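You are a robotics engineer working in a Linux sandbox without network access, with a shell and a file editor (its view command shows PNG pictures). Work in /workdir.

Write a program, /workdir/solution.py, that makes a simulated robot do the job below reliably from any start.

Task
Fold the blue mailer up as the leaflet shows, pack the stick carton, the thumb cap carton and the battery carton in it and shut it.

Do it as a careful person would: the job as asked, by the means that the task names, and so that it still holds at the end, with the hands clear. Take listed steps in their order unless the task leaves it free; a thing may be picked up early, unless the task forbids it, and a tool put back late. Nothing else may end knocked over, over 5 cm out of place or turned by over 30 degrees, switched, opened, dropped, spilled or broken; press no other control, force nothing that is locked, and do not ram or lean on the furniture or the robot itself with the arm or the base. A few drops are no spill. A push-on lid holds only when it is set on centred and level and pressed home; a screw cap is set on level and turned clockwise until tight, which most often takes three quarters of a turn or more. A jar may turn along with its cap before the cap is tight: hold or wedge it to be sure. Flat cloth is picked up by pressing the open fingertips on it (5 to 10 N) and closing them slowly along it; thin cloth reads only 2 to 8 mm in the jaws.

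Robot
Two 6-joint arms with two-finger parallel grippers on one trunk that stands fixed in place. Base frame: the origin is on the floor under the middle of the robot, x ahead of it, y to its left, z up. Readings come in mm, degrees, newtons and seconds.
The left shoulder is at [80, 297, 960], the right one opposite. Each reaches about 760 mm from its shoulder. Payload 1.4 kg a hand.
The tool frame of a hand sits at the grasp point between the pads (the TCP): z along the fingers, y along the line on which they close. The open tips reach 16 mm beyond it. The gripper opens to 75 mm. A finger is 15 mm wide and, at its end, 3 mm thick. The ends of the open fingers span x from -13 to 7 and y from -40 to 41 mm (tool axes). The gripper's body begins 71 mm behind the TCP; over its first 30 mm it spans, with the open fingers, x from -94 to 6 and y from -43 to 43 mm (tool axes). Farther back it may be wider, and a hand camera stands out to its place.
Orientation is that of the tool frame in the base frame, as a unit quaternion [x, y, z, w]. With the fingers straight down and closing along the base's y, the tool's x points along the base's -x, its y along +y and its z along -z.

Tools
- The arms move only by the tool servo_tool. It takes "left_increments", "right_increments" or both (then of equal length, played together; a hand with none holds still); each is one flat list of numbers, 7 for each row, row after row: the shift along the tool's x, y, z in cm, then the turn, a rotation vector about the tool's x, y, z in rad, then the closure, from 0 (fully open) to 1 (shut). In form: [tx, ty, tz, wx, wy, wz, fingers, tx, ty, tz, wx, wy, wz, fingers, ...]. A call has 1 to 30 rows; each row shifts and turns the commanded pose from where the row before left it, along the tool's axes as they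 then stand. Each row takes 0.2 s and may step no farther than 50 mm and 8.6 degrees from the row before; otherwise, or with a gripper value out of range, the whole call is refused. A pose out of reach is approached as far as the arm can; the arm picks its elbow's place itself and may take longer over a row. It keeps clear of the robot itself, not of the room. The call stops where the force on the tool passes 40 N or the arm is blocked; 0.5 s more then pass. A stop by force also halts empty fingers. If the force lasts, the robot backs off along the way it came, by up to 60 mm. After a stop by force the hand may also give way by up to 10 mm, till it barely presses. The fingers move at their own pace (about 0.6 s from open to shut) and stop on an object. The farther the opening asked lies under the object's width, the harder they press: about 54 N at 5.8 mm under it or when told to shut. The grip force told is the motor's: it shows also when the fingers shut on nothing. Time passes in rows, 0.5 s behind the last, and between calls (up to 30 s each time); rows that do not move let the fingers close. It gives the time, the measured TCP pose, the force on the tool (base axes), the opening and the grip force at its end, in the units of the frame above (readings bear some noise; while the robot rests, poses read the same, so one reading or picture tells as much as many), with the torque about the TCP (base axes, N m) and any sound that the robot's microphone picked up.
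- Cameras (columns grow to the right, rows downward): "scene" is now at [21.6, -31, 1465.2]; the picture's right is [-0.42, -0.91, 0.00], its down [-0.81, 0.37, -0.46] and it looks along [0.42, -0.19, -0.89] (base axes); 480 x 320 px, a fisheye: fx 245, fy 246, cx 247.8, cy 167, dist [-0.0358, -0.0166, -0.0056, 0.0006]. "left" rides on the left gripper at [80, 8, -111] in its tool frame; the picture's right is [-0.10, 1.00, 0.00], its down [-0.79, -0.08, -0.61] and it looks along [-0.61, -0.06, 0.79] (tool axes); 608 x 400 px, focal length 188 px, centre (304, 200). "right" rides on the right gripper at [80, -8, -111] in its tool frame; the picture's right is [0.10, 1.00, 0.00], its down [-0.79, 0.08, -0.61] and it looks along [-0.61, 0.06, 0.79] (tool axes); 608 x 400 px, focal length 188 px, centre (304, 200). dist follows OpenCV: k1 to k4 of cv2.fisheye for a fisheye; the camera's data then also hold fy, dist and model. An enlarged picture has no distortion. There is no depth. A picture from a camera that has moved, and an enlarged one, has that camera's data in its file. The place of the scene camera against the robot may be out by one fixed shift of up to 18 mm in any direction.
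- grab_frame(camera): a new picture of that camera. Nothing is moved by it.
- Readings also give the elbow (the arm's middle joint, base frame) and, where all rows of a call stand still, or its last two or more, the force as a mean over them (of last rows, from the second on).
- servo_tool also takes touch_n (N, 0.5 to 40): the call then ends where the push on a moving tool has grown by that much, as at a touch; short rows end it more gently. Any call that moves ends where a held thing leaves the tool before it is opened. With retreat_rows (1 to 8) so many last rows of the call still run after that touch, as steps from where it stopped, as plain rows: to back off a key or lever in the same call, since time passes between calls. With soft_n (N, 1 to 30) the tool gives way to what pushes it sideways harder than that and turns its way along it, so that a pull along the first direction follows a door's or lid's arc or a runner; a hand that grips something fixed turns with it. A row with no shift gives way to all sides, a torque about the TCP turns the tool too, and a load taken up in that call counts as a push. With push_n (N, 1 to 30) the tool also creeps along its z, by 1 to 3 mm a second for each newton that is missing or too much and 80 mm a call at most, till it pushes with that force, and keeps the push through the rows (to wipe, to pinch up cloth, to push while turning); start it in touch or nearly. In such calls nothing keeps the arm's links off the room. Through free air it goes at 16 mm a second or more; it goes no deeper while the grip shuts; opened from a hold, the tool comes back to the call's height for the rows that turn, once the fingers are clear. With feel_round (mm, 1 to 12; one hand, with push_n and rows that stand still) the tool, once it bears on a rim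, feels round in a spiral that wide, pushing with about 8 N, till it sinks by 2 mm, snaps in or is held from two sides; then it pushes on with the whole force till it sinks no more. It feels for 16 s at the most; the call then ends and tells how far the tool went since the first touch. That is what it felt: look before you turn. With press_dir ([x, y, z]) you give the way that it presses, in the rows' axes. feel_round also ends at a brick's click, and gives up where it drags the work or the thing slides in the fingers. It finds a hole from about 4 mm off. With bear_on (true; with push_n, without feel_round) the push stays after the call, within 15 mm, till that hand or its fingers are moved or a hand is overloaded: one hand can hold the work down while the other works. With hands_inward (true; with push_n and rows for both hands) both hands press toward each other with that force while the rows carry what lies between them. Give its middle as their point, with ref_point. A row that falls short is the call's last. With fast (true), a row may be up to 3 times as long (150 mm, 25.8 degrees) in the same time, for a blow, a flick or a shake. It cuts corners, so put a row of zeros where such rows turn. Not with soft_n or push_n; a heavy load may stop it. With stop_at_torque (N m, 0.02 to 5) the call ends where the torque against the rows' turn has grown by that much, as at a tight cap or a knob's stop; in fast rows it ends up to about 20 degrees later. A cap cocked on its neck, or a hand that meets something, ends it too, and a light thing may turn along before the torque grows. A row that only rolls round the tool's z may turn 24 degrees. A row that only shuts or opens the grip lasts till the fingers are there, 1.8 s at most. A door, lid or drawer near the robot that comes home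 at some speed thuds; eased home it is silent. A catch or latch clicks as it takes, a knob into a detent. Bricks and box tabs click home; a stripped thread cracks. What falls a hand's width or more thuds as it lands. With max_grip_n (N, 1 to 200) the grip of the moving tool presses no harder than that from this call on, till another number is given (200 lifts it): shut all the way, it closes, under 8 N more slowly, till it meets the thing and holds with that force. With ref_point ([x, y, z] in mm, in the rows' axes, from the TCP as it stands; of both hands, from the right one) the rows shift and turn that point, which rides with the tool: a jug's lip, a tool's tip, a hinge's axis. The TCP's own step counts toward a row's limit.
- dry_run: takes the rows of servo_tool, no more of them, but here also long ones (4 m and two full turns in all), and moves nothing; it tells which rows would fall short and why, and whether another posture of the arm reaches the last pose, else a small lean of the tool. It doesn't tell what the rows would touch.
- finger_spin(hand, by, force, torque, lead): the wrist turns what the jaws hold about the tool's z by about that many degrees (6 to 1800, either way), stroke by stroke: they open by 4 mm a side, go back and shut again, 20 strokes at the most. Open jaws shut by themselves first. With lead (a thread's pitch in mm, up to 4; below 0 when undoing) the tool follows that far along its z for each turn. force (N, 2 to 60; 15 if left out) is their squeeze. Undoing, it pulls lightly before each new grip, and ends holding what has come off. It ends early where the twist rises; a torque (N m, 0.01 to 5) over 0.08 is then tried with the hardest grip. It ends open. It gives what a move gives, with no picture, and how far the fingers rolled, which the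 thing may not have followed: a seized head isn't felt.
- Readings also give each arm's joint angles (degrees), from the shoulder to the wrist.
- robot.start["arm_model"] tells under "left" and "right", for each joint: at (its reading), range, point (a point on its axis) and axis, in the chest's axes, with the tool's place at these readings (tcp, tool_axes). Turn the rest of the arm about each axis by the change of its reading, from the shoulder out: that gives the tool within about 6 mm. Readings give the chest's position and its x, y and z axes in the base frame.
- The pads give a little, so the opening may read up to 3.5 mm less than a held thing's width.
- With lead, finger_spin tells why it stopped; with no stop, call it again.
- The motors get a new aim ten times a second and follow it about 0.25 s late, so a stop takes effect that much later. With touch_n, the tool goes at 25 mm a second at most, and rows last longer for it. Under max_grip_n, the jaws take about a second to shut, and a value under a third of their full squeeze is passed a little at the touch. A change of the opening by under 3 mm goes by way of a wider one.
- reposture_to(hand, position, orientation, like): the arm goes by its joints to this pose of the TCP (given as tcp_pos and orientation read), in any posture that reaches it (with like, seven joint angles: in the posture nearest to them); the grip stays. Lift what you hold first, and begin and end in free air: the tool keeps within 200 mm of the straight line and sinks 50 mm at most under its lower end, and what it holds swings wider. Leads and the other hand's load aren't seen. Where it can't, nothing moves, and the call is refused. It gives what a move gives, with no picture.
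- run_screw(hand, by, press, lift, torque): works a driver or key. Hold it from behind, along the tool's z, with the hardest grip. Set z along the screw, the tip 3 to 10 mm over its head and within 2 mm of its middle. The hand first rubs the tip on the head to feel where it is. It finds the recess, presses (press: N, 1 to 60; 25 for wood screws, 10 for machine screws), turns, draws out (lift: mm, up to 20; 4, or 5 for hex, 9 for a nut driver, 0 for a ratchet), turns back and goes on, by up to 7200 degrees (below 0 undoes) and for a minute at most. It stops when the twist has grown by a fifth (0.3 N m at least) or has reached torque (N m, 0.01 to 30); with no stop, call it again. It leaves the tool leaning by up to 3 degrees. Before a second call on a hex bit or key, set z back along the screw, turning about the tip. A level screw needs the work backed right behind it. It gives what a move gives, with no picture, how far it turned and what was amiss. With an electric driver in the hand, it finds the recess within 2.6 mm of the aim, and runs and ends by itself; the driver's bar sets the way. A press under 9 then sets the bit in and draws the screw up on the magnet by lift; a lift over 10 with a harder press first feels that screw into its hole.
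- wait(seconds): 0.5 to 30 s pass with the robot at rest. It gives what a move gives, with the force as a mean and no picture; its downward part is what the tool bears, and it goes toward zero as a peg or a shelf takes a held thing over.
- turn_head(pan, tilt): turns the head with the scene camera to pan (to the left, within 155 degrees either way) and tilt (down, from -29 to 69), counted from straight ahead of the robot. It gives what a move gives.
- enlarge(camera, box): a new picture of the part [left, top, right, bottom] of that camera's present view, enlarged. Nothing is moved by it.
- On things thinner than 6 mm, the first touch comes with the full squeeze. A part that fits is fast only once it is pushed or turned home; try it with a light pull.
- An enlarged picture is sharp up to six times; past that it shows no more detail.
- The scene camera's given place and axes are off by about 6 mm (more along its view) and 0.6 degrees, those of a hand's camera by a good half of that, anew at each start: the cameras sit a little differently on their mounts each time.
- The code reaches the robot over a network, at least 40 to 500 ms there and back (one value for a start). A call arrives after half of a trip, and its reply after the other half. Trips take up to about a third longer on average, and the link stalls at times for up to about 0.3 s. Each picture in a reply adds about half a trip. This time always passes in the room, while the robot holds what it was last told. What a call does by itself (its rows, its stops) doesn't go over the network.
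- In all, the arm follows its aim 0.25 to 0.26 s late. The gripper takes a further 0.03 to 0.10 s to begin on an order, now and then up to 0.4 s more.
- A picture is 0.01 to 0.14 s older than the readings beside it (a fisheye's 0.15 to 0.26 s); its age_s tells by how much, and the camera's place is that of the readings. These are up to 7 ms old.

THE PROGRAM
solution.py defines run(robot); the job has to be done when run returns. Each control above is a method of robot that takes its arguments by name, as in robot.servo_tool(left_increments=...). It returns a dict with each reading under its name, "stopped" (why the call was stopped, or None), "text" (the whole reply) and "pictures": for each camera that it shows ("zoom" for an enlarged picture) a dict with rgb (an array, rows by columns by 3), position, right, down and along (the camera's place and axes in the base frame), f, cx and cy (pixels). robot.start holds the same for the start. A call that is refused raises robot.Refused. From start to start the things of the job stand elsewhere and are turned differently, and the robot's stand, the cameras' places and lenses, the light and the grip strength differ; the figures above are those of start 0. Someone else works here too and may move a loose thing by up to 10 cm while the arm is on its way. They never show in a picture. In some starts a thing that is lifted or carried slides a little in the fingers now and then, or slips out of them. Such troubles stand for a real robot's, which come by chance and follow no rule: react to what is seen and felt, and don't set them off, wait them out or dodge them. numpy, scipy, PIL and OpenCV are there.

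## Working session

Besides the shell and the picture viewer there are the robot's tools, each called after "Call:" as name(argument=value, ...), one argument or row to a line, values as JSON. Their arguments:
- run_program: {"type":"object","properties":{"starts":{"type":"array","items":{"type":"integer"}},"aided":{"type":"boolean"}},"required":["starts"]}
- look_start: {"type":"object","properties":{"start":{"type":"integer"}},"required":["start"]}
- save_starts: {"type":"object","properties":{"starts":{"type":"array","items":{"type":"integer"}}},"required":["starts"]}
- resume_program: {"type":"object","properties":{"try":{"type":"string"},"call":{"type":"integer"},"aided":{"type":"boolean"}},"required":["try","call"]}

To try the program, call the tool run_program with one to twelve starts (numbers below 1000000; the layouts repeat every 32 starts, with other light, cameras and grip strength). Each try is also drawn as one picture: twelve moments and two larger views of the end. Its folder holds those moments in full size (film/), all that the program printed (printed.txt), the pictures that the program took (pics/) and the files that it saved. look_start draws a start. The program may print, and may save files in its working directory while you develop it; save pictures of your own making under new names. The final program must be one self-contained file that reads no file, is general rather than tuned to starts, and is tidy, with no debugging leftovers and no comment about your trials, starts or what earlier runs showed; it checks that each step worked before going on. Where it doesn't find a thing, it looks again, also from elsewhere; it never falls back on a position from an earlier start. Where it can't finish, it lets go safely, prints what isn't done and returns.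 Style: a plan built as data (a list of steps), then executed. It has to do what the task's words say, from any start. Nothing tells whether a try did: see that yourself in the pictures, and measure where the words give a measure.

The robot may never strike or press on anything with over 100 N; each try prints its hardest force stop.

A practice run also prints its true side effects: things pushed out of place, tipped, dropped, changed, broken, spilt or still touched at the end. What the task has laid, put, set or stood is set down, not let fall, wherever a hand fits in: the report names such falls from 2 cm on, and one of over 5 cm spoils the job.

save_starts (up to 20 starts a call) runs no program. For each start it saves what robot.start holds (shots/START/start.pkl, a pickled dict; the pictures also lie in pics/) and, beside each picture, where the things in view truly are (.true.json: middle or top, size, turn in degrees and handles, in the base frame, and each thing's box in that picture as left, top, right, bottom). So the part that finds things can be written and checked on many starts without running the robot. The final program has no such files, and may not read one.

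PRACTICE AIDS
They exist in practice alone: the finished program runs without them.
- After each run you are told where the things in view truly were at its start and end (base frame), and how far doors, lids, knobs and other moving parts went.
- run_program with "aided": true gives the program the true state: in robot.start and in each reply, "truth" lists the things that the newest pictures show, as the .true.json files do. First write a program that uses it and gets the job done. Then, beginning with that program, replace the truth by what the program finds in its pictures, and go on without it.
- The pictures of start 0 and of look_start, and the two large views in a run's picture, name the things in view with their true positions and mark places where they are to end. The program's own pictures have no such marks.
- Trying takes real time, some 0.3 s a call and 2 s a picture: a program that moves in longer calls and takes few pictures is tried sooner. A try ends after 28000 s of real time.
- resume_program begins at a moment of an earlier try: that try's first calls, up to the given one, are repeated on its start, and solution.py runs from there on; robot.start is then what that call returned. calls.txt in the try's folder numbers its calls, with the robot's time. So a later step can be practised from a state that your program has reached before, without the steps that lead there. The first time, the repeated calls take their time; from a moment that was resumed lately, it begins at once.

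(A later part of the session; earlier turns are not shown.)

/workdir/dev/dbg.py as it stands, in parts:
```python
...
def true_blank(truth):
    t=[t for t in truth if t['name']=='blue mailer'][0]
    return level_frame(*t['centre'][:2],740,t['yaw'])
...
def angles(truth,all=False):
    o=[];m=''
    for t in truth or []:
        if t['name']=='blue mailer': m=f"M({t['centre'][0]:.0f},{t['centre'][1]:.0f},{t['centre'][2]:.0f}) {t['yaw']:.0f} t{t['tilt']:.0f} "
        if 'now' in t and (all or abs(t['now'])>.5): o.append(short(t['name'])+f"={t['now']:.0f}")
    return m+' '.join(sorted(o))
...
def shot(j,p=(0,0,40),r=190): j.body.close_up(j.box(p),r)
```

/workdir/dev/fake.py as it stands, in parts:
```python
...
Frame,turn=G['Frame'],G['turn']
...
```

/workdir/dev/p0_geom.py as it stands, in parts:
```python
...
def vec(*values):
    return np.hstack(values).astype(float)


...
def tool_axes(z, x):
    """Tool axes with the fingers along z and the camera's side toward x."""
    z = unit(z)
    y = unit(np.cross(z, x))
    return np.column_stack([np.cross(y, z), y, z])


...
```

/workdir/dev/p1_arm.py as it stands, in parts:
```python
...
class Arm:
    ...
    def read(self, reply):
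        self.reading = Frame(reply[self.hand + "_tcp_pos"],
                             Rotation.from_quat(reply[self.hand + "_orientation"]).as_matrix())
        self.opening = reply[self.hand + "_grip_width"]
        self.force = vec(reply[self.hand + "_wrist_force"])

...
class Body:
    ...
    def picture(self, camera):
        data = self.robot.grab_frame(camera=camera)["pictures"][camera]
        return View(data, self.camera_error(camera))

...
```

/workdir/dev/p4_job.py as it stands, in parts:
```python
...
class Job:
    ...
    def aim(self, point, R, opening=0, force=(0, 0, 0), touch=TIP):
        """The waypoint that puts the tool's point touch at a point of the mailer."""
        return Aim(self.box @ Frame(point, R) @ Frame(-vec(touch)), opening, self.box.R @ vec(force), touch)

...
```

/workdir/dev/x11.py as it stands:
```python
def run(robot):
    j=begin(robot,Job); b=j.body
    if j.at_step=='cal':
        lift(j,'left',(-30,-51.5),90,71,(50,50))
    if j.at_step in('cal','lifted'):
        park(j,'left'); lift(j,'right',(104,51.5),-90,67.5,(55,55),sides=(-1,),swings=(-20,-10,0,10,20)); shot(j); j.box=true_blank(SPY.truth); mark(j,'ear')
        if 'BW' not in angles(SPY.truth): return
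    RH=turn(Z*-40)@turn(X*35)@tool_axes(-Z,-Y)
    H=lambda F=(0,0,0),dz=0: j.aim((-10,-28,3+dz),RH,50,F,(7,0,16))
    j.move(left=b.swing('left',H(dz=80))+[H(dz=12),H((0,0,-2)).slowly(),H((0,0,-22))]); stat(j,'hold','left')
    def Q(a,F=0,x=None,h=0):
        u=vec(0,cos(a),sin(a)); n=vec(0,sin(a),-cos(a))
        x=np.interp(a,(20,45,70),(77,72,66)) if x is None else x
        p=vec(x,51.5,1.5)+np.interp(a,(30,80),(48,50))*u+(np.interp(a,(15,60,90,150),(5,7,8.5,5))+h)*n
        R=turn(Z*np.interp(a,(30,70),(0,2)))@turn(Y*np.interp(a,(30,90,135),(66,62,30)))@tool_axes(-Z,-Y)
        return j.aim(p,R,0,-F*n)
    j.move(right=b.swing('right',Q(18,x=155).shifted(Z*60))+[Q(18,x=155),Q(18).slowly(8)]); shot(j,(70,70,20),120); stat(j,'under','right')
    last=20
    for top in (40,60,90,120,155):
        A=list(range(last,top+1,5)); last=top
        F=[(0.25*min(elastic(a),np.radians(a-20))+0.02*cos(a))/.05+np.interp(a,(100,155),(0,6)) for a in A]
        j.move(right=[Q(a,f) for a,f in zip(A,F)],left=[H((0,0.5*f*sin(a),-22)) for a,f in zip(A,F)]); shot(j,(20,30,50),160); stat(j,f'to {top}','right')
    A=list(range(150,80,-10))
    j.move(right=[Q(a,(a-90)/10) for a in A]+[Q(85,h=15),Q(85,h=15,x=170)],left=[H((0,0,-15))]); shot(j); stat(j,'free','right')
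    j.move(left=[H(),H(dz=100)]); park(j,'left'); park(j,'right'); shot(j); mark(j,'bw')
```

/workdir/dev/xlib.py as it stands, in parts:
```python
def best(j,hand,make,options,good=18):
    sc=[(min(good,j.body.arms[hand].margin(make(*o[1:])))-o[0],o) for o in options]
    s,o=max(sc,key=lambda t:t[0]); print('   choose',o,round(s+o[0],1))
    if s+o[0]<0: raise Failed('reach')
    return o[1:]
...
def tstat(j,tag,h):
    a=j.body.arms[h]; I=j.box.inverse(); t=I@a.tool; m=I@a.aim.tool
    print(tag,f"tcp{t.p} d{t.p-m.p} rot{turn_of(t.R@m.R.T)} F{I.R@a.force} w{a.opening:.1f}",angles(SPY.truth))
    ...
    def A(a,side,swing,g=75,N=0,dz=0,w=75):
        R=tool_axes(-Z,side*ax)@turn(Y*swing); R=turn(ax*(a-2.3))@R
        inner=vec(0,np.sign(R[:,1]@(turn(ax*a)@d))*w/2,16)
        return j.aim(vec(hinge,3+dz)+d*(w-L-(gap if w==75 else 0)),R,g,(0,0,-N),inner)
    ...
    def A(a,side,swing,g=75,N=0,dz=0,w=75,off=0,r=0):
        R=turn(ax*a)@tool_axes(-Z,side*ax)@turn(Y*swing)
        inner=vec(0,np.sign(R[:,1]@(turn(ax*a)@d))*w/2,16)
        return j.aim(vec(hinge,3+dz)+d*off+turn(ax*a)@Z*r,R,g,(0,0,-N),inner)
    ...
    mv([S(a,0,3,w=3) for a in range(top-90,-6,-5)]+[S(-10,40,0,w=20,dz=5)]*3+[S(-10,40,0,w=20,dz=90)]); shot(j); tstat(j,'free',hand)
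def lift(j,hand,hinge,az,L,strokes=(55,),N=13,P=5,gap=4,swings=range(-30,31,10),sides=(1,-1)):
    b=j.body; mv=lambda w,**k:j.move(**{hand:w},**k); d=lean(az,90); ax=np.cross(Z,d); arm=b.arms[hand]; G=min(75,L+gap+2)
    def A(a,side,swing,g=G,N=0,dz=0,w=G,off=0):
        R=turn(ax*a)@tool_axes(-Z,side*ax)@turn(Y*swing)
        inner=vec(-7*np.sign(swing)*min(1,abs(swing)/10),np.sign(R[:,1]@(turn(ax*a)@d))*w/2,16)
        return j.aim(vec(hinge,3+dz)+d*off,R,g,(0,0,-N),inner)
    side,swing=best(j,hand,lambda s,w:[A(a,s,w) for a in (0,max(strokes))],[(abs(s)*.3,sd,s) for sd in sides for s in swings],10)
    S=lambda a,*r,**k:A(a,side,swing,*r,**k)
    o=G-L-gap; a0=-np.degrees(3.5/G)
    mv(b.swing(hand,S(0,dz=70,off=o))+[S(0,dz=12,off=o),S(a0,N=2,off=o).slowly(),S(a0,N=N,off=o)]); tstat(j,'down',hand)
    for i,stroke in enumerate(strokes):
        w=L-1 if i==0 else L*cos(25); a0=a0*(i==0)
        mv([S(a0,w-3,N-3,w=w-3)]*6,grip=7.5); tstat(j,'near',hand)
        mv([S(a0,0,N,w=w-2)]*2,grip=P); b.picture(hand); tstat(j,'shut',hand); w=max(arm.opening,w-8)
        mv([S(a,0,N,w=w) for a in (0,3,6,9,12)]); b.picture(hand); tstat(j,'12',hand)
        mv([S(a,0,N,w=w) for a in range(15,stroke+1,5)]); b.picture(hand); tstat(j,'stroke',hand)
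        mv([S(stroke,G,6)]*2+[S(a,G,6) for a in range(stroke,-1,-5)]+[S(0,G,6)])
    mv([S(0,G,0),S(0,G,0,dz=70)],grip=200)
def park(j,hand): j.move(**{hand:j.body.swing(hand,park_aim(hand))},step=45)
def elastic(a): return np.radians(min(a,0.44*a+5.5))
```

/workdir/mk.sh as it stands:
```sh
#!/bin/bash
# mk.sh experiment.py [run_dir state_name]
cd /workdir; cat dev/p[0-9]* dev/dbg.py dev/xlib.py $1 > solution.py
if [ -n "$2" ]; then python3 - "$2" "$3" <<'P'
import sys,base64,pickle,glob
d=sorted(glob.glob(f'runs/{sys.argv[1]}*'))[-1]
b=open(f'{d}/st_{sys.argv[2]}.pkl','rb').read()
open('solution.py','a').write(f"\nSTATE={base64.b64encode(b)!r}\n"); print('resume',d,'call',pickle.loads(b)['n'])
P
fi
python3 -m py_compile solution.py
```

Call:
resume_program(
  try="032_start11",
  call=52,
  aided=true,
)

```text
start 11: the program ran to its end; ended at 168 s after 21 calls; force stops 0; side effects: none; picture: runs/035_start11/film.png
truly, at the start (base frame, mm): blue mailer middle [407.0, 59.0, 741.0], turned -83.0 degrees; stick carton middle [381.0, -243.0, 748.0], turned 163.0 degrees; blue mailer inside top [411.0, 59.0, 743.0], turned -83.0 degrees; thumb cap carton middle [583.0, -174.0, 748.0], turned 2.0 degrees; battery carton middle [354.0, -139.0, 748.0], turned -106.0 degrees; blue mailer front wall middle [321.0, 48.0, 741.0], turned to 0.0 degrees (shut 90.0, open 0.0); blue mailer right front ear middle [336.0, -59.0, 741.0], turned to -0.0 degrees (shut 90.0, open 0.0); blue mailer left front ear middle [308.0, 155.0, 741.0], turned to -0.0 degrees (shut 90.0, open 0.0); blue mailer right inner wall middle [432.0, -140.0, 741.0], turned to -0.0 degrees (shut 90.0, open 0.0); blue mailer right wall top middle [428.0, -103.0, 741.0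], turned to -0.0 degrees (shut 90.0, open 0.0); blue mailer right outer wall middle [423.0, -64.0, 741.0], turned to -0.0 degrees (shut 90.0, open 0.0); blue mailer left outer wall middle [391.0, 182.0, 741.0], turned to -0.0 degrees (shut 90.0, open 0.0); blue mailer left wall top middle [386.0, 220.0, 741.0], turned to -0.0 degrees (shut 90.0, open 0.0); blue mailer back wall middle [493.0, 70.0, 741.0], turned to -0.0 degrees (shut 90.0, open 0.0); blue mailer right back ear middle [505.0, -37.0, 741.0], turned to 0.0 degrees (shut 90.0, open 0.0); blue mailer left inner wall middle [381.0, 258.0, 741.0], turned to -0.0 degrees (shut 90.0, open 0.0)
truly, at the end (base frame, mm): blue mailer middle [416.0, 55.0, 741.0], turned -81.0 degrees; stick carton middle [381.0, -243.0, 748.0], turned 163.0 degrees; blue mailer inside top [420.0, 56.0, 743.0], turned -81.0 degrees; thumb cap carton middle [583.0, -174.0, 748.0], turned 2.0 degrees; battery carton middle [354.0, -139.0, 748.0], turned -106.0 degrees; blue mailer right back ear middle [517.0, -38.0, 742.0], turned to 0.1 degrees (shut 90.0, open 0.0); blue mailer right outer wall middle [435.0, -67.0, 741.0], turned to 0.0 degrees (shut 90.0, open 0.0); blue mailer right lid wing middle [601.0, -20.0, 742.0], turned to 0.0 degrees (shut 90.0, open 0.0); blue mailer right wall top middle [441.0, -106.0, 742.0], turned to 0.4 degrees (shut 90.0, open 0.0); blue mailer back wall middle [502.0, 69.0, 742.0], turned to 0.0 degrees (shut 90.0, open 0.0); blue mailer right inner wall middle [447.0, -143.0, 742.0], turned to 0.1 degrees (shut 90.0, open 0.0); blue mailer lid middle [586.0, 82.0, 742.0], turned to -0.0 degrees (shut 90.0, open 0.0); blue mailer right front ear middle [353.0, -64.0, 759.0], turned to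 0.0 degrees (shut 90.0, open 0.0); blue mailer front wall middle [335.0, 42.0, 760.0], turned to 31.3 degrees (shut 90.0, open 0.0); blue mailer tuck flap middle [667.0, 95.0, 742.0], turned to 0.0 degrees (shut 90.0, open 0.0); blue mailer left back ear middle [483.0, 175.0, 742.0], turned to 0.0 degrees (shut 90.0, open 0.0)
truly, parts that move: blue mailer front wall turns from 90 (shut) to 0 (open) degrees: 0 at the start, 0 to 31.4 on the way, 31.3 at the end; blue mailer right front ear turns from 90 (shut) to 0 (open) degrees: -0 at the start, -0 to -0 on the way, 0 at the end; blue mailer left front ear turns from 90 (shut) to 0 (open) degrees: -0 at the start, -0 to -0 on the way, 0 at the end; blue mailer right inner wall turns from 90 (shut) to 0 (open) degrees: -0 at the start, -0 to 0.1 on the way, 0.1 at the end; blue mailer right wall top turns from 90 (shut) to 0 (open) degrees: -0 at the start, -0 to 0.4 on the way, 0.4 at the end; blue mailer right outer wall turns from 90 (shut) to 0 (open) degrees: -0 at the start, -0 to 0.1 on the way, 0 at the end; blue mailer left outer wall turns from 90 (shut) to 0 (open) degrees: -0 at the start, -0 to -0 on the way, 0 at the end; blue mailer left wall top turns from 90 (shut) to 0 (open) degrees: -0 at the start, -0 to -0 on the way, 0 at the end
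   choose (0.0, -1, 0) 6.3
down tcp[107.1  85.1  15.9] d[ 3.1 -1.9 -1.3] rot[-0.2 -1.   0.5] F[ 0.4  0.5 14. ] w73.0 M(407,57,742) -82 t0 FW=31
near tcp[104.9  85.7  17.1] d[ 0.9  1.7 -0.4] rot[ 0.9 -0.4  0.6] F[-0.5  4.5  8.1] w67.6 M(407,57,742) -83 t0 FW=31
shut tcp[105.9  85.5  16.2] d[ 1.9  1.1 -1.3] rot[ 0.7 -0.5  0.5] F[ 0.7 -1.3 10.9] w67.6 M(407,57,742) -83 t0 FW=31
12 tcp[105.6  73.9  22. ] d[ 1.6 -7.3 -3.7] rot[-1.  -1.   0.6] F[ 0.1  3.  11.4] w50.5 M(410,57,742) -82 t0 FW=31
stroke tcp[110.   42.6  15. ] d[  6.  -15.2 -24.8] rot[-3.6 -2.6  1.2] F[-0.   2.5  6. ] w4.6 M(412,56,742) -82 t0 FW=31
near tcp[109.2  85.3  19.1] d[5.2 4.7 0.1] rot[ 1.3 -0.9 -0.1] F[0.4 3.6 9. ] w58.1 M(414,56,742) -81 t0 FW=31
shut tcp[109.3  79.9  17.8] d[ 5.3 -1.2 -1.2] rot[ 0.1 -1.4  0.2] F[ 0.5  0.4 11.3] w43.3 M(414,56,742) -81 t0 FW=31
12 tcp[110.3  68.   19.7] d[ 6.3 -6.1 -4.4] rot[-0.7 -1.6  0. ] F[ 0.  -1.8  6.9] w25.1 M(416,56,742) -81 t0 FW=31
stroke tcp[111.6  40.3  11.9] d[  7.6 -13.3 -22.1] rot[-3.1 -2.6  0.1] F[-0.5  1.1  7.5] w0.0 M(416,54,742) -81 t0 FW=31
## ear call 73 M(416,55,741) -81 t0 FW=31
```

```bash
cd /workdir && ls runs/035*/pics/*.png runs/034*/pics/*left.png; python3 - <<'P'
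import cv2,glob,numpy as np
fs=sorted(glob.glob('runs/035*/pics/*right.png'))[-6:][:3]+sorted(glob.glob('runs/034*/pics/*left.png'))[-6:][:3]
ims=[cv2.resize(cv2.imread(f)[120:280,184:424],None,fx=2.2,fy=2.2,interpolation=cv2.INTER_CUBIC) for f in fs]
cv2.imwrite('m.png',np.vstack([np.hstack(ims[:3]),np.hstack(ims[3:])]))
P
```

```text
runs/034_start11/pics/078_left.png
runs/034_start11/pics/081_left.png
runs/034_start11/pics/083_left.png
runs/034_start11/pics/088_left.png
runs/034_start11/pics/090_left.png
runs/034_start11/pics/092_left.png
runs/035_start11/pics/074_zoom.png
runs/035_start11/pics/081_right.png
runs/035_start11/pics/083_right.png
runs/035_start11/pics/086_right.png
runs/035_start11/pics/090_right.png
runs/035_start11/pics/093_right.png
runs/035_start11/pics/095_right.png
runs/035_start11/pics/099_zoom.png
```

View /workdir/m.png

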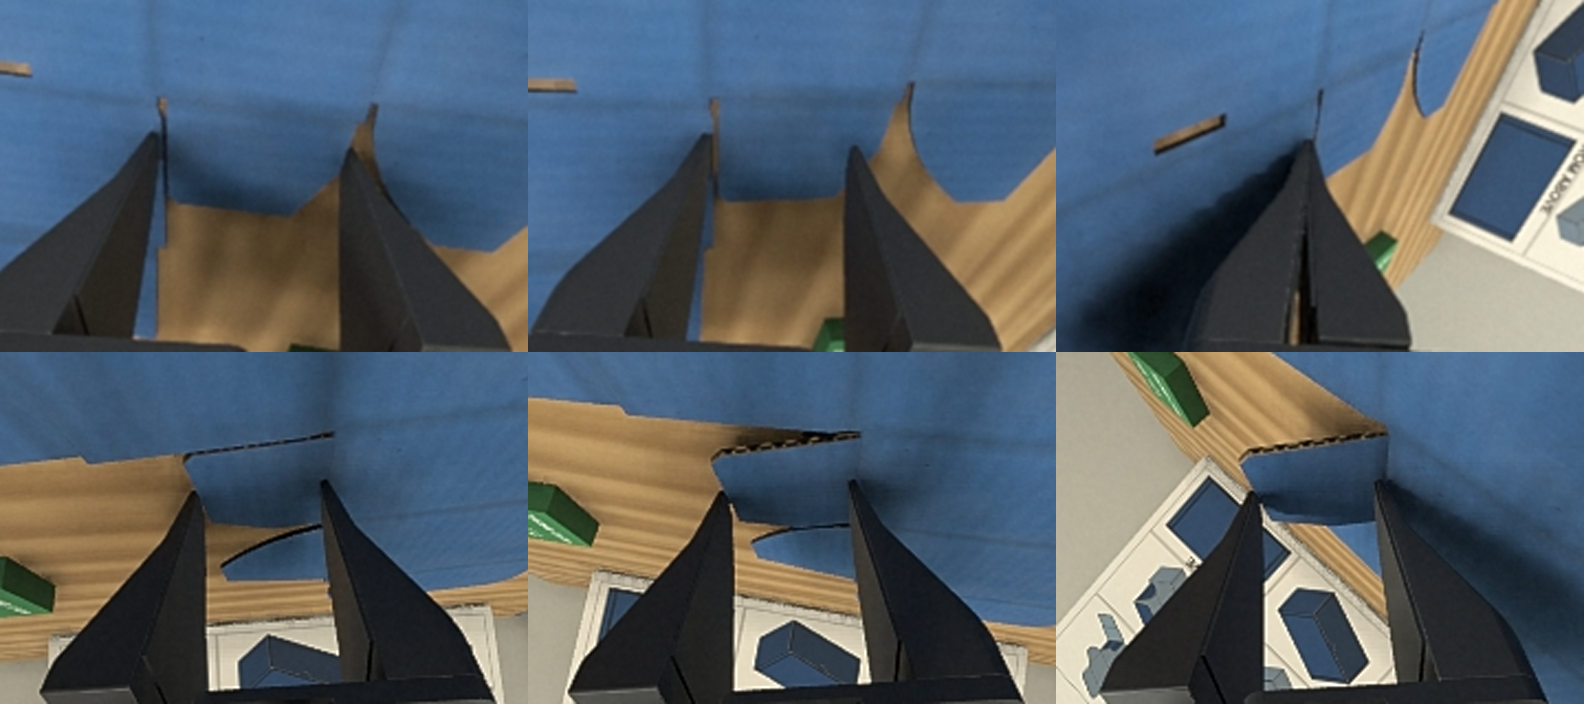

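```bash
cd /workdir && python3 - <<'P'
s=open('dev/xlib.py').read()
s=s.replace("def A(a,side,swing,g=G,N=0,dz=0,w=G,off=0):\n        R=turn(ax*a)@tool_axes(-Z,side*ax)@turn(Y*swing)\n        inner=vec(-7","def A(a,side,swing,g=G,N=0,dz=0,w=G,off=0,T=0):\n        R=turn(ax*a)@tool_axes(-Z,side*ax)@turn(Y*swing)\n        inner=vec(-7")
s=s.replace("return j.aim(vec(hinge,3+dz)+d*off,R,g,(0,0,-N),inner)\n    side,swing=best(j,hand,lambda s,w:[A(a,s,w) for a in (0,max","return j.aim(vec(hinge,3+dz)+d*off,R,g,T*d-N*Z,inner)\n    side,swing=best(j,hand,lambda s,w:[A(a,s,w) for a in (0,max")
s=s.replace("mv([S(a0,w-3,N-3,w=w-3)]*6,grip=7.5)","mv([S(a0,(G+w-3)/2,N-3,w=w,T=2)]*2+[S(a0,w-3,N-3,w=w-3,T=2)]*3,grip=16)")
s=s.replace("mv([S(a0,0,N,w=w-2)]*2,grip=P)","mv([S(a0,0,N,w=w-2,T=1)]*2,grip=P)").replace("for a in (0,3,6,9,12)]","for a in (-1.5,0,1.5,3,5,8,12)]").replace("N=13,P=5","N=13,P=6")
open('dev/xlib.py','w').write(s)
P
./mk.sh dev/x11.py 032 lifted && python3 dev/fake.py | cut -c1-100 | grep "!!\|choose"
```

```text
resume runs/032_start11 call 52
   choose (0.0, -1, 0) 6.3
```

Call:
resume_program(
  try="032_start11",
  call=52,
  aided=true,
)

```text
start 11: the program ran to its end; ended at 170 s after 21 calls; force stops 0; side effects: none; picture: runs/036_start11/film.png
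truly, at the start (base frame, mm): blue mailer middle [407.0, 59.0, 741.0], turned -83.0 degrees; stick carton middle [381.0, -243.0, 748.0], turned 163.0 degrees; blue mailer inside top [411.0, 59.0, 743.0], turned -83.0 degrees; thumb cap carton middle [583.0, -174.0, 748.0], turned 2.0 degrees; battery carton middle [354.0, -139.0, 748.0], turned -106.0 degrees; blue mailer front wall middle [321.0, 48.0, 741.0], turned to 0.0 degrees (shut 90.0, open 0.0); blue mailer right front ear middle [336.0, -59.0, 741.0], turned to -0.0 degrees (shut 90.0, open 0.0); blue mailer left front ear middle [308.0, 155.0, 741.0], turned to -0.0 degrees (shut 90.0, open 0.0); blue mailer right inner wall middle [432.0, -140.0, 741.0], turned to -0.0 degrees (shut 90.0, open 0.0); blue mailer right wall top middle [428.0, -103.0, 741.0], turned to -0.0 degrees (shut 90.0, open 0.0); blue mailer right outer wall middle [423.0, -64.0, 741.0], turned to -0.0 degrees (shut 90.0, open 0.0); blue mailer left outer wall middle [391.0, 182.0, 741.0], turned to -0.0 degrees (shut 90.0, open 0.0); blue mailer left wall top middle [386.0, 220.0, 741.0], turned to -0.0 degrees (shut 90.0, open 0.0); blue mailer back wall middle [493.0, 70.0, 741.0], turned to -0.0 degrees (shut 90.0, open 0.0); blue mailer right back ear middle [505.0, -37.0, 741.0], turned to 0.0 degrees (shut 90.0, open 0.0); blue mailer left inner wall middle [381.0, 258.0, 741.0], turned to -0.0 degrees (shut 90.0, open 0.0)
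truly, at the end (base frame, mm): blue mailer middle [403.0, 53.0, 741.0], turned -83.0 degrees; stick carton middle [381.0, -243.0, 748.0], turned 163.0 degrees; blue mailer inside top [407.0, 54.0, 743.0], turned -83.0 degrees; thumb cap carton middle [583.0, -174.0, 748.0], turned 2.0 degrees; battery carton middle [351.0, -140.0, 748.0], turned -103.0 degrees; blue mailer right back ear middle [501.0, -43.0, 742.0], turned to -0.0 degrees (shut 90.0, open 0.0); blue mailer right lid wing middle [586.0, -28.0, 742.0], turned to 0.0 degrees (shut 90.0, open 0.0); blue mailer right outer wall middle [418.0, -70.0, 742.0], turned to 0.0 degrees (shut 90.0, open 0.0); blue mailer back wall middle [490.0, 64.0, 742.0], turned to 0.0 degrees (shut 90.0, open 0.0); blue mailer right wall top middle [423.0, -108.0, 742.0], turned to 0.1 degrees (shut 90.0, open 0.0); blue mailer lid middle [574.0, 74.0, 742.0], turned to -0.0 degrees (shut 90.0, open 0.0); blue mailer right inner wall middle [427.0, -146.0, 742.0], turned to -0.0 degrees (shut 90.0, open 0.0); blue mailer right front ear middle [336.0, -63.0, 759.0], turned to 0.0 degrees (shut 90.0, open 0.0); blue mailer tuck flap middle [655.0, 84.0, 741.0], turned to -0.0 degrees (shut 90.0, open 0.0); blue mailer front wall middle [322.0, 44.0, 760.0], turned to 31.2 degrees (shut 90.0, open 0.0); blue mailer left back ear middle [475.0, 171.0, 742.0], turned to 0.0 degrees (shut 90.0, open 0.0)
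truly, parts that move: blue mailer front wall turns from 90 (shut) to 0 (open) degrees: 0 at the start, 0 to 31.4 on the way, 31.2 at the end; blue mailer right front ear turns from 90 (shut) to 0 (open) degrees: -0 at the start, -0 to -0 on the way, 0 at the end; blue mailer left front ear turns from 90 (shut) to 0 (open) degrees: -0 at the start, -0 to -0 on the way, 0 at the end; blue mailer right inner wall turns from 90 (shut) to 0 (open) degrees: -0 at the start, -0 to -0 on the way, -0 at the end; blue mailer right wall top turns from 90 (shut) to 0 (open) degrees: -0 at the start, -0 to 0.1 on the way, 0.1 at the end; blue mailer right outer wall turns from 90 (shut) to 0 (open) degrees: -0 at the start, -0 to 0.1 on the way, 0 at the end; blue mailer left outer wall turns from 90 (shut) to 0 (open) degrees: -0 at the start, -0 to -0 on the way, -0 at the end; blue mailer left wall top turns from 90 (shut) to 0 (open) degrees: -0 at the start, -0 to -0 on the way, 0 at the end
   choose (0.0, -1, 0) 6.3
down tcp[107.1  85.1  15.9] d[ 3.1 -1.9 -1.3] rot[-0.2 -1.   0.5] F[ 0.4  0.5 14. ] w73.0 M(407,57,742) -82 t0 FW=31
near tcp[105.   82.8  16.7] d[ 1.  -1.2 -0.8] rot[ 0.2 -0.6  0.8] F[0.3 2.5 7.4] w65.7 M(406,57,742) -83 t0 FW=31
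shut tcp[105.4  85.2  16.5] d[ 1.4  0.8 -1. ] rot[ 0.7 -0.6  0.5] F[-0.6  3.1 12.5] w60.0 M(404,57,742) -83 t0 FW=31
12 tcp[106.   71.2  20.7] d[ 2.  -6.3 -4.1] rot[-1.2 -0.8  0.3] F[ 1.   0.1 13.1] w38.4 M(406,57,742) -82 t0 FW=31
stroke tcp[109.4  40.4  12.6] d[  5.4 -15.2 -24.2] rot[-3.5 -2.4  1.2] F[-0.7  3.3  6.4] w0.0 M(406,54,742) -82 t0 FW=31
near tcp[109.3  81.4  18.4] d[ 5.3  0.8 -0.6] rot[ 0.7 -1.   0. ] F[2.  0.9 8.2] w58.9 M(406,55,742) -82 t0 FW=31
shut tcp[109.2  78.1  17.8] d[ 5.2 -3.  -1.2] rot[ 0.  -1.5  0.2] F[0.2 1.6 9.4] w37.2 M(407,54,742) -82 t0 FW=31
12 tcp[110.4  65.7  17.6] d[ 6.4 -8.5 -6.6] rot[-1.2 -1.8  0.2] F[-0.2  1.7 11. ] w0.0 M(409,54,742) -81 t0 FW=31
stroke tcp[112.7  39.9  12. ] d[  8.7 -13.7 -22. ] rot[-3.2 -2.7  0.1] F[-1.   2.3  5.4] w0.0 M(403,52,742) -83 t0 FW=31
## ear call 73 M(403,53,741) -83 t0 FW=31
```

```bash
cd /workdir && python3 - <<'P'
import cv2,glob,numpy as np
fs=sorted(glob.glob('runs/035*/pics/*right.png'))[-6:][:1]+sorted(glob.glob('runs/036*/pics/*right.png'))[-6:][:2]
ims=[cv2.resize(cv2.imread(f)[150:230,230:380],None,fx=5,fy=5,interpolation=cv2.INTER_CUBIC) for f in fs]
cv2.imwrite('m.png',np.vstack(ims))
P
```

```text
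(no output)
```

View /workdir/m.png

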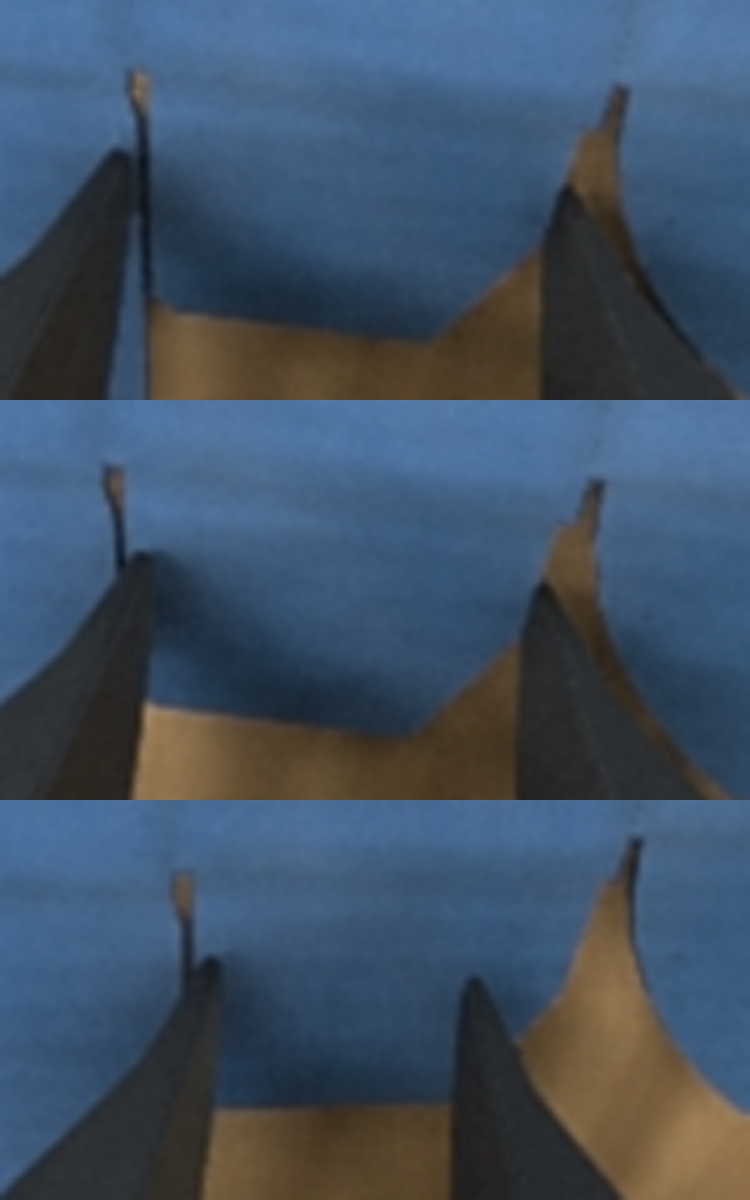

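```bash
cd /workdir && python3 - <<'P'
s=open('dev/xlib.py').read()
s=s.replace("swings=range(-30,31,10),sides=(1,-1)):","swings=range(-30,31,10),sides=(1,-1),skew=0):")
s=s.replace("R=turn(ax*a)@tool_axes(-Z,side*ax)@turn(Y*swing)\n        inner=vec(-7","R=turn(ax*a)@turn(Z*skew)@tool_axes(-Z,side*ax)@turn(Y*swing)\n        inner=vec(-7")
s=s.replace("a0=-np.degrees(3.5/G)","a0=-np.degrees(3/G)-1.6").replace("for a in (-1.5,0,1.5,3,5,8,12)]","for a in (-3,-1.5,0,1.5,3,5,8,12)]")
s=s.replace("tstat(j,'12',hand)","tstat(j,'12',hand)\n        if arm.opening<w-8: mv([S(0,G,0,dz=50)],grip=200); return False").replace("    mv([S(0,G,0),S(0,G,0,dz=70)],grip=200)\n","    mv([S(0,G,0),S(0,G,0,dz=70)],grip=200); return True\n")
open('dev/xlib.py','w').write(s)
s=open('dev/x11.py').read()
a=s.index("        park(j,'left'); lift(j,'right'"); b=s.index("shot(j); j.box=true_blank")
s=s[:a]+"""        park(j,'left')
        for hinge,L,skew,sw in (((104,51.5),67.5,0,0),((77,51.5),72,-22,0),((77,51.5),72,-22,-15),((104,51.5),67.5,0,-15)):
            if lift(j,'right',hinge,-90,L,(55,55),sides=(-1,),swings=(sw,),skew=skew,gap=min(4,74.9-L)): break
            j.box=true_blank(SPY.truth)
        """+s[b:]
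open('dev/x11.py','w').write(s)
P
./mk.sh dev/x11.py 032 lifted && python3 dev/fake.py | cut -c1-100 | grep "!!\|choose"
```

```text
resume runs/032_start11 call 52
   choose (0.0, -1, 0) 6.3
   choose (0.0, -1, 0) -14.2Traceback (most recent call last):
  File "/workdir/dev/fake.py", line 35, in <module>
    os.chdir('/tmp'); G['run'](F)
                      ~~~~~~~~^^^
  File "<string>", line 661, in run
  File "<string>", line 639, in lift
  File "<string>", line 572, in best
sol.Failed: reach
```

```bash
cd /workdir && python3 - <<'P'
s=open('dev/xlib.py').read()
s=s.replace("        mv([S(stroke,G,6)]*2+[S(a,G,6) for a in range(stroke,-1,-5)]+[S(0,G,6)])\n    mv([S(0,G,0)","""        if len(strokes)==1:
            mv([S(stroke,75,6)]*3+[S(stroke,75,0),S(stroke-10,75,0,dz=40),S(10,75,0,dz=110)],grip=200); return True
        mv([S(stroke,G,6)]*2+[S(a,G,6) for a in range(stroke,-1,-5)]+[S(0,G,6)])\n    mv([S(0,G,0)""")
open('dev/xlib.py','w').write(s)
s=open('dev/x11.py').read()
s=s.replace("(((104,51.5),67.5,0,0),((77,51.5),72,-22,0),((77,51.5),72,-22,-15),((104,51.5),67.5,0,-15))","(((77,51.5),71,-22,-20),((104,51.5),67.5,0,-20),((104,51.5),67.5,0,0))").replace("(55,55),sides=(-1,)","(65,),sides=(1,)")
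open('dev/x11.py','w').write(s)
P
./mk.sh dev/x11.py 032 lifted && python3 dev/fake.py | cut -c1-100 | grep "!!\|choose"
```

```text
resume runs/032_start11 call 52
   choose (6.0, 1, -20) 8.6
   choose (6.0, 1, -20) 10.0
   choose (0.0, 1, 0) 2.3
   !! right margin 2 chest 276 at [104.   86.2  31. ]
   !! right margin 1 chest 275 at [104.   86.5  27.4]
   !! right margin 0 chest 276 at [104.   86.8  23.7]
   !! right margin 0 chest 274 at [104.   87.   20.1]
   !! right margin 0 chest 272 at [104.   87.3  16.4]
   !! right margin 0 chest 270 at [104.   87.3  16.4]
   !! right margin 0 chest 268 at [104.   87.3  16.4]
   !! right margin 0 chest 266 at [104.   87.3  16.4]
   !! right margin 0 chest 258 at [104.   85.8  16.7]
   !! right margin 0 chest 258 at [104.   85.8  16.7]
   !! right margin 0 chest 257 at [104.   84.3  16.8]
   !! right margin 0 chest 257 at [104.   84.3  16.8]
   !! right margin 0 chest 257 at [104.   84.3  16.8]
   !! right margin 0 chest 259 at [104.   84.8  16.7]
   !! right margin 0 chest 259 at [104.   84.8  16.7]
   !! right margin 0 chest 265 at [104.   81.5  17.4]
   !! right margin 0 chest 276 at [104.   88.2  69. ]
```

Call:
resume_program(
  try="032_start11",
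  call=52,
  aided=true,
)

```text
start 11: the program ran to its end; ended at 174 s after 24 calls; force stops 0; side effects: none; picture: runs/037_start11/film.png
truly, at the start (base frame, mm): blue mailer middle [407.0, 59.0, 741.0], turned -83.0 degrees; stick carton middle [381.0, -243.0, 748.0], turned 163.0 degrees; blue mailer inside top [411.0, 59.0, 743.0], turned -83.0 degrees; thumb cap carton middle [583.0, -174.0, 748.0], turned 2.0 degrees; battery carton middle [354.0, -139.0, 748.0], turned -106.0 degrees; blue mailer front wall middle [321.0, 48.0, 741.0], turned to 0.0 degrees (shut 90.0, open 0.0); blue mailer right front ear middle [336.0, -59.0, 741.0], turned to -0.0 degrees (shut 90.0, open 0.0); blue mailer left front ear middle [308.0, 155.0, 741.0], turned to -0.0 degrees (shut 90.0, open 0.0); blue mailer right inner wall middle [432.0, -140.0, 741.0], turned to -0.0 degrees (shut 90.0, open 0.0); blue mailer right wall top middle [428.0, -103.0, 741.0], turned to -0.0 degrees (shut 90.0, open 0.0); blue mailer right outer wall middle [423.0, -64.0, 741.0], turned to -0.0 degrees (shut 90.0, open 0.0); blue mailer left outer wall middle [391.0, 182.0, 741.0], turned to -0.0 degrees (shut 90.0, open 0.0); blue mailer left wall top middle [386.0, 220.0, 741.0], turned to -0.0 degrees (shut 90.0, open 0.0); blue mailer back wall middle [493.0, 70.0, 741.0], turned to -0.0 degrees (shut 90.0, open 0.0); blue mailer right back ear middle [505.0, -37.0, 741.0], turned to 0.0 degrees (shut 90.0, open 0.0); blue mailer left inner wall middle [381.0, 258.0, 741.0], turned to -0.0 degrees (shut 90.0, open 0.0)
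truly, at the end (base frame, mm): blue mailer middle [415.0, 57.0, 742.0], turned -77.0 degrees; blue mailer inside top [419.0, 58.0, 743.0], turned -77.0 degrees; thumb cap carton middle [583.0, -174.0, 748.0], turned 2.0 degrees; battery carton middle [354.0, -139.0, 748.0], turned -106.0 degrees; blue mailer right back ear middle [523.0, -28.0, 742.0], turned to 0.0 degrees (shut 90.0, open 0.0); blue mailer right outer wall middle [444.0, -63.0, 742.0], turned to -0.0 degrees (shut 90.0, open 0.0); blue mailer right wall top middle [453.0, -101.0, 742.0], turned to 0.2 degrees (shut 90.0, open 0.0); blue mailer right inner wall middle [462.0, -138.0, 742.0], turned to 0.1 degrees (shut 90.0, open 0.0); blue mailer right lid wing middle [606.0, -3.0, 742.0], turned to 0.1 degrees (shut 90.0, open 0.0); blue mailer right front ear middle [362.0, -66.0, 759.0], turned to 0.0 degrees (shut 90.0, open 0.0); blue mailer back wall middle [500.0, 78.0, 742.0], turned to 0.0 degrees (shut 90.0, open 0.0); blue mailer lid middle [583.0, 97.0, 742.0], turned to 0.1 degrees (shut 90.0, open 0.0); blue mailer front wall middle [336.0, 39.0, 760.0], turned to 31.3 degrees (shut 90.0, open 0.0); blue mailer left back ear middle [473.0, 182.0, 742.0], turned to 0.0 degrees (shut 90.0, open 0.0); blue mailer tuck flap middle [662.0, 116.0, 742.0], turned to -0.2 degrees (shut 90.0, open 0.0); blue mailer left outer wall middle [386.0, 178.0, 742.0], turned to 0.0 degrees (shut 90.0, open 0.0)
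truly, parts that move: blue mailer front wall turns from 90 (shut) to 0 (open) degrees: 0 at the start, 0 to 31.4 on the way, 31.3 at the end; blue mailer right front ear turns from 90 (shut) to 0 (open) degrees: -0 at the start, -0 to -0 on the way, 0 at the end; blue mailer left front ear turns from 90 (shut) to 0 (open) degrees: -0 at the start, -0 to -0 on the way, 0 at the end; blue mailer right inner wall turns from 90 (shut) to 0 (open) degrees: -0 at the start, -0 to 0.1 on the way, 0.1 at the end; blue mailer right wall top turns from 90 (shut) to 0 (open) degrees: -0 at the start, -0 to 0.2 on the way, 0.2 at the end; blue mailer right outer wall turns from 90 (shut) to 0 (open) degrees: -0 at the start, -0 to 0.1 on the way, -0 at the end; blue mailer left outer wall turns from 90 (shut) to 0 (open) degrees: -0 at the start, -0 to -0 on the way, 0 at the end; blue mailer left wall top turns from 90 (shut) to 0 (open) degrees: -0 at the start, -0 to -0 on the way, 0 at the end
   choose (6.0, 1, -20) 8.6
down tcp[92.3 86.6 16.7] d[ 2.3 -1.  -1.3] rot[ 0.2 -1.7  1. ] F[-0.4 -3.1 13.7] w74.5 M(407,57,742) -82 t0 FW=31
near tcp[89.4 85.1 18.1] d[ 0.9  1.  -0.1] rot[ 1.  -0.8  0.5] F[-0.9  5.8  8.9] w68.0 M(407,57,742) -82 t0 FW=31 RBE=1
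shut tcp[90.6 85.5 16.8] d[ 1.9  0.9 -1.4] rot[ 1.  -1.2  0.6] F[ 1.2 -1.2 11.1] w67.6 M(407,57,742) -82 t0 FW=31
12 tcp[90.5 73.2 22.2] d[ 1.8 -5.7 -4.5] rot[-0.4 -0.9 -0. ] F[-0.4  1.7 11.5] w43.3 M(411,55,742) -82 t0 FW=31
   choose (6.0, 1, -20) 10.0
down tcp[105.2  85.2  17.9] d[ 2.3 -2.2  0. ] rot[-0.2 -0.9  0.8] F[ 0.8 -3.4 14.2] w74.5 M(411,55,742) -82 t0 FW=31
near tcp[102.4  85.4  18. ] d[-0.5  1.1 -0.2] rot[ 1.1 -0.4  1. ] F[-0.8  1.4  8.3] w64.2 M(409,54,742) -81 t0 FW=31
shut tcp[103.6  89.   17.2] d[ 0.7  4.2 -1. ] rot[ 1.5 -0.6  0.9] F[-1.9  2.2 10.4] w59.3 M(406,52,742) -79 t0 FW=31
STOPPED stopped in row 8 (right hand): the held thing left the tool; the commanded pose is now the measured one
12 tcp[100.7  85.9  30.1] d[0. 0. 0.] rot[0. 0. 0.] F[ 1.2 -3.9  1. ] w48.6 M(407,52,742) -80 t0 FW=31
   choose (0.0, 1, 0) 2.1
down tcp[105.6  89.9  24.8] d[1.6 2.7 8.3] rot[ 3.3 -0.5  0.9] F[  4.5 -14.3  19.1] w73.3 M(407,52,742) -80 t0 FW=31
near tcp[112.5  77.1   6.7] d[  8.5  -7.1 -10.1] rot[-0.1 -3.   1.4] F[ 1.9 -6.7 16. ] w65.4 M(406,52,742) -80 t0 FW=31
shut tcp[105.6  93.3  23.4] d[1.6 8.5 6.7] rot[ 4.3 -1.2  1.4] F[ 2.8 -7.2 17.3] w59.3 M(406,52,742) -80 t0 FW=31
12 tcp[119.6  46.8  -6.5] d[ 15.6 -30.4 -31.3] rot[-7.5 -3.2 -0.8] F[-1.3  4.1  6. ] w32.7 M(415,58,742) -77 t0 FW=31
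## ear call 76 M(415,57,742) -77 t0 FW=31
```

```bash
cd /workdir && python3 - <<'P'
s=open('dev/xlib.py').read()
s=s.replace("mv([S(a0,0,N,w=w-2,T=1)]*2,grip=P)","low=w-7\n        mv([S(a0,low,N,w=w-2,T=1)]*2,grip=P)").replace("mv([S(a,0,N,w=w) for a in (-3,","mv([S(a,low,N,w=w) for a in (-3,").replace("if arm.opening<w-8:","if arm.opening<low+1 and 'BW' not in angles(SPY.truth):")
s=s.replace("b.picture(hand); tstat(j,'12',hand)","shot(j); tstat(j,'12',hand)")
s=s.replace("mv([S(a,0,N,w=w) for a in range(15,stroke+1,5)]); b.picture(hand)","mv([S(a,0,N,w=w) for a in range(15,stroke+1,5)],grip=8); shot(j)")
open('dev/xlib.py','w').write(s)
s=open('dev/x11.py').read()
s=s.replace("hinge,L,skew,sw in (((77,51.5),71,-22,-20),((104,51.5),67.5,0,-20),((104,51.5),67.5,0,0))","hinge,L,skew,sw,P in (((77,50),72,-22,-20,12),((77,50),72,-22,-20,25))").replace("skew=skew,","skew=skew,P=P,N=18,")
open('dev/x11.py','w').write(s)
P
./mk.sh dev/x11.py 032 lifted && python3 dev/fake.py | cut -c1-100 | grep "!!\|choose"
```

```text
resume runs/032_start11 call 52
   choose (6.0, 1, -20) 8.3
   choose (6.0, 1, -20) 8.3
```

Call:
resume_program(
  try="032_start11",
  call=52,
  aided=true,
)

```text
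start 11: the program ran to its end; ended at 165 s after 19 calls; force stops 0; side effects: none; picture: runs/038_start11/film.png
truly, at the start (base frame, mm): blue mailer middle [407.0, 59.0, 741.0], turned -83.0 degrees; stick carton middle [381.0, -243.0, 748.0], turned 163.0 degrees; blue mailer inside top [411.0, 59.0, 743.0], turned -83.0 degrees; thumb cap carton middle [583.0, -174.0, 748.0], turned 2.0 degrees; battery carton middle [354.0, -139.0, 748.0], turned -106.0 degrees; blue mailer front wall middle [321.0, 48.0, 741.0], turned to 0.0 degrees (shut 90.0, open 0.0); blue mailer right front ear middle [336.0, -59.0, 741.0], turned to -0.0 degrees (shut 90.0, open 0.0); blue mailer left front ear middle [308.0, 155.0, 741.0], turned to -0.0 degrees (shut 90.0, open 0.0); blue mailer right inner wall middle [432.0, -140.0, 741.0], turned to -0.0 degrees (shut 90.0, open 0.0); blue mailer right wall top middle [428.0, -103.0, 741.0], turned to -0.0 degrees (shut 90.0, open 0.0); blue mailer right outer wall middle [423.0, -64.0, 741.0], turned to -0.0 degrees (shut 90.0, open 0.0); blue mailer left outer wall middle [391.0, 182.0, 741.0], turned to -0.0 degrees (shut 90.0, open 0.0); blue mailer left wall top middle [386.0, 220.0, 741.0], turned to -0.0 degrees (shut 90.0, open 0.0); blue mailer back wall middle [493.0, 70.0, 741.0], turned to -0.0 degrees (shut 90.0, open 0.0); blue mailer right back ear middle [505.0, -37.0, 741.0], turned to 0.0 degrees (shut 90.0, open 0.0); blue mailer left inner wall middle [381.0, 258.0, 741.0], turned to -0.0 degrees (shut 90.0, open 0.0)
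truly, at the end (base frame, mm): blue mailer middle [406.0, 60.0, 742.0], turned -85.0 degrees; stick carton middle [381.0, -243.0, 748.0], turned 163.0 degrees; blue mailer inside top [410.0, 61.0, 743.0], turned -85.0 degrees; thumb cap carton middle [583.0, -174.0, 748.0], turned 2.0 degrees; battery carton middle [349.0, -141.0, 748.0], turned -101.0 degrees; blue mailer right back ear middle [500.0, -39.0, 742.0], turned to 0.2 degrees (shut 90.0, open 0.0); blue mailer right lid wing middle [586.0, -27.0, 742.0], turned to 0.1 degrees (shut 90.0, open 0.0); blue mailer back wall middle [493.0, 68.0, 742.0], turned to 0.0 degrees (shut 90.0, open 0.0); blue mailer right outer wall middle [417.0, -63.0, 742.0], turned to 0.0 degrees (shut 90.0, open 0.0); blue mailer right wall top middle [420.0, -102.0, 742.0], turned to 0.0 degrees (shut 90.0, open 0.0); blue mailer lid middle [578.0, 75.0, 742.0], turned to -0.0 degrees (shut 90.0, open 0.0); blue mailer right inner wall middle [423.0, -140.0, 742.0], turned to -0.0 degrees (shut 90.0, open 0.0); blue mailer right front ear middle [335.0, -54.0, 759.0], turned to 0.0 degrees (shut 90.0, open 0.0); blue mailer front wall middle [325.0, 53.0, 760.0], turned to 31.3 degrees (shut 90.0, open 0.0); blue mailer tuck flap middle [659.0, 82.0, 742.0], turned to 0.1 degrees (shut 90.0, open 0.0); blue mailer left back ear middle [482.0, 175.0, 742.0], turned to 0.0 degrees (shut 90.0, open 0.0)
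truly, parts that move: blue mailer front wall turns from 90 (shut) to 0 (open) degrees: 0 at the start, 0 to 31.4 on the way, 31.3 at the end; blue mailer right front ear turns from 90 (shut) to 0 (open) degrees: -0 at the start, -0 to -0 on the way, 0 at the end; blue mailer left front ear turns from 90 (shut) to 0 (open) degrees: -0 at the start, -0 to -0 on the way, 0 at the end; blue mailer right inner wall turns from 90 (shut) to 0 (open) degrees: -0 at the start, -0.1 to -0 on the way, -0 at the end; blue mailer right wall top turns from 90 (shut) to 0 (open) degrees: -0 at the start, -0.1 to -0 on the way, 0 at the end; blue mailer right outer wall turns from 90 (shut) to 0 (open) degrees: -0 at the start, -0 to 0.2 on the way, 0 at the end; blue mailer left outer wall turns from 90 (shut) to 0 (open) degrees: -0 at the start, -0 to -0 on the way, -0 at the end; blue mailer left wall top turns from 90 (shut) to 0 (open) degrees: -0 at the start, -0 to -0 on the way, 0 at the end
   choose (6.0, 1, -20) 8.3
down tcp[92.5 83.8 17.1] d[ 2.5 -2.4 -0.9] rot[ 0.5 -3.   1.7] F[-1.6 -2.6 17.7] w74.5 M(407,57,742) -82 t0 FW=31
near tcp[91.7 84.8 17.3] d[ 3.   1.7 -0.9] rot[ 1.9 -2.8  1.7] F[-0.8  1.8 14.8] w68.0 M(407,57,742) -82 t0 FW=31
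shut tcp[92.6 85.8 16.8] d[ 3.7  2.3 -1.4] rot[ 2.1 -3.1  1.7] F[-0.6  1.1 15.7] w65.7 M(406,57,742) -83 t0 FW=31
12 tcp[92.  76.2 23.3] d[ 3.7 -0.4 -3.1] rot[ 0.3 -1.4 -0.5] F[-0.7  2.2 17.4] w63.8 M(408,58,742) -83 t0 FW=31
   choose (6.0, 1, -20) 8.5
down tcp[92.8 84.3 15.2] d[ 2.8 -1.8 -2.8] rot[ 0.4 -2.7  1. ] F[-1.9 -2.9 17.1] w74.5 M(406,57,741) -84 t0 FW=31
near tcp[90.3 83.4 16.3] d[ 1.5  0.3 -1.9] rot[ 1.1 -1.9  1. ] F[-0.1  4.6 14.3] w70.3 M(407,57,742) -84 t0 FW=31
shut tcp[92.  84.6 15.7] d[ 3.1  1.1 -2.4] rot[ 1.3 -1.9  0.9] F[ 0.6 -0.9 13.7] w66.9 M(406,57,742) -84 t0 FW=31 RBE=2
12 tcp[92.2 77.4 23.7] d[ 3.7  0.3 -2.9] rot[ 0.  -0.9  0.2] F[ 0.5  2.6 16.8] w66.5 M(408,59,742) -85 t0 BW=10 FW=31 RBE=13
STOPPED stopped in row 11 (right hand): the arm was blocked; the commanded pose is now the measured one
stroke tcp[91.  40.5 25.1] d[0. 0. 0.] rot[0. 0. 0.] F[0.  0.1 1.7] w5.3 M(405,53,742) -84 t0 FW=31
## ear call 71 M(406,60,742) -85 t0 FW=31
```

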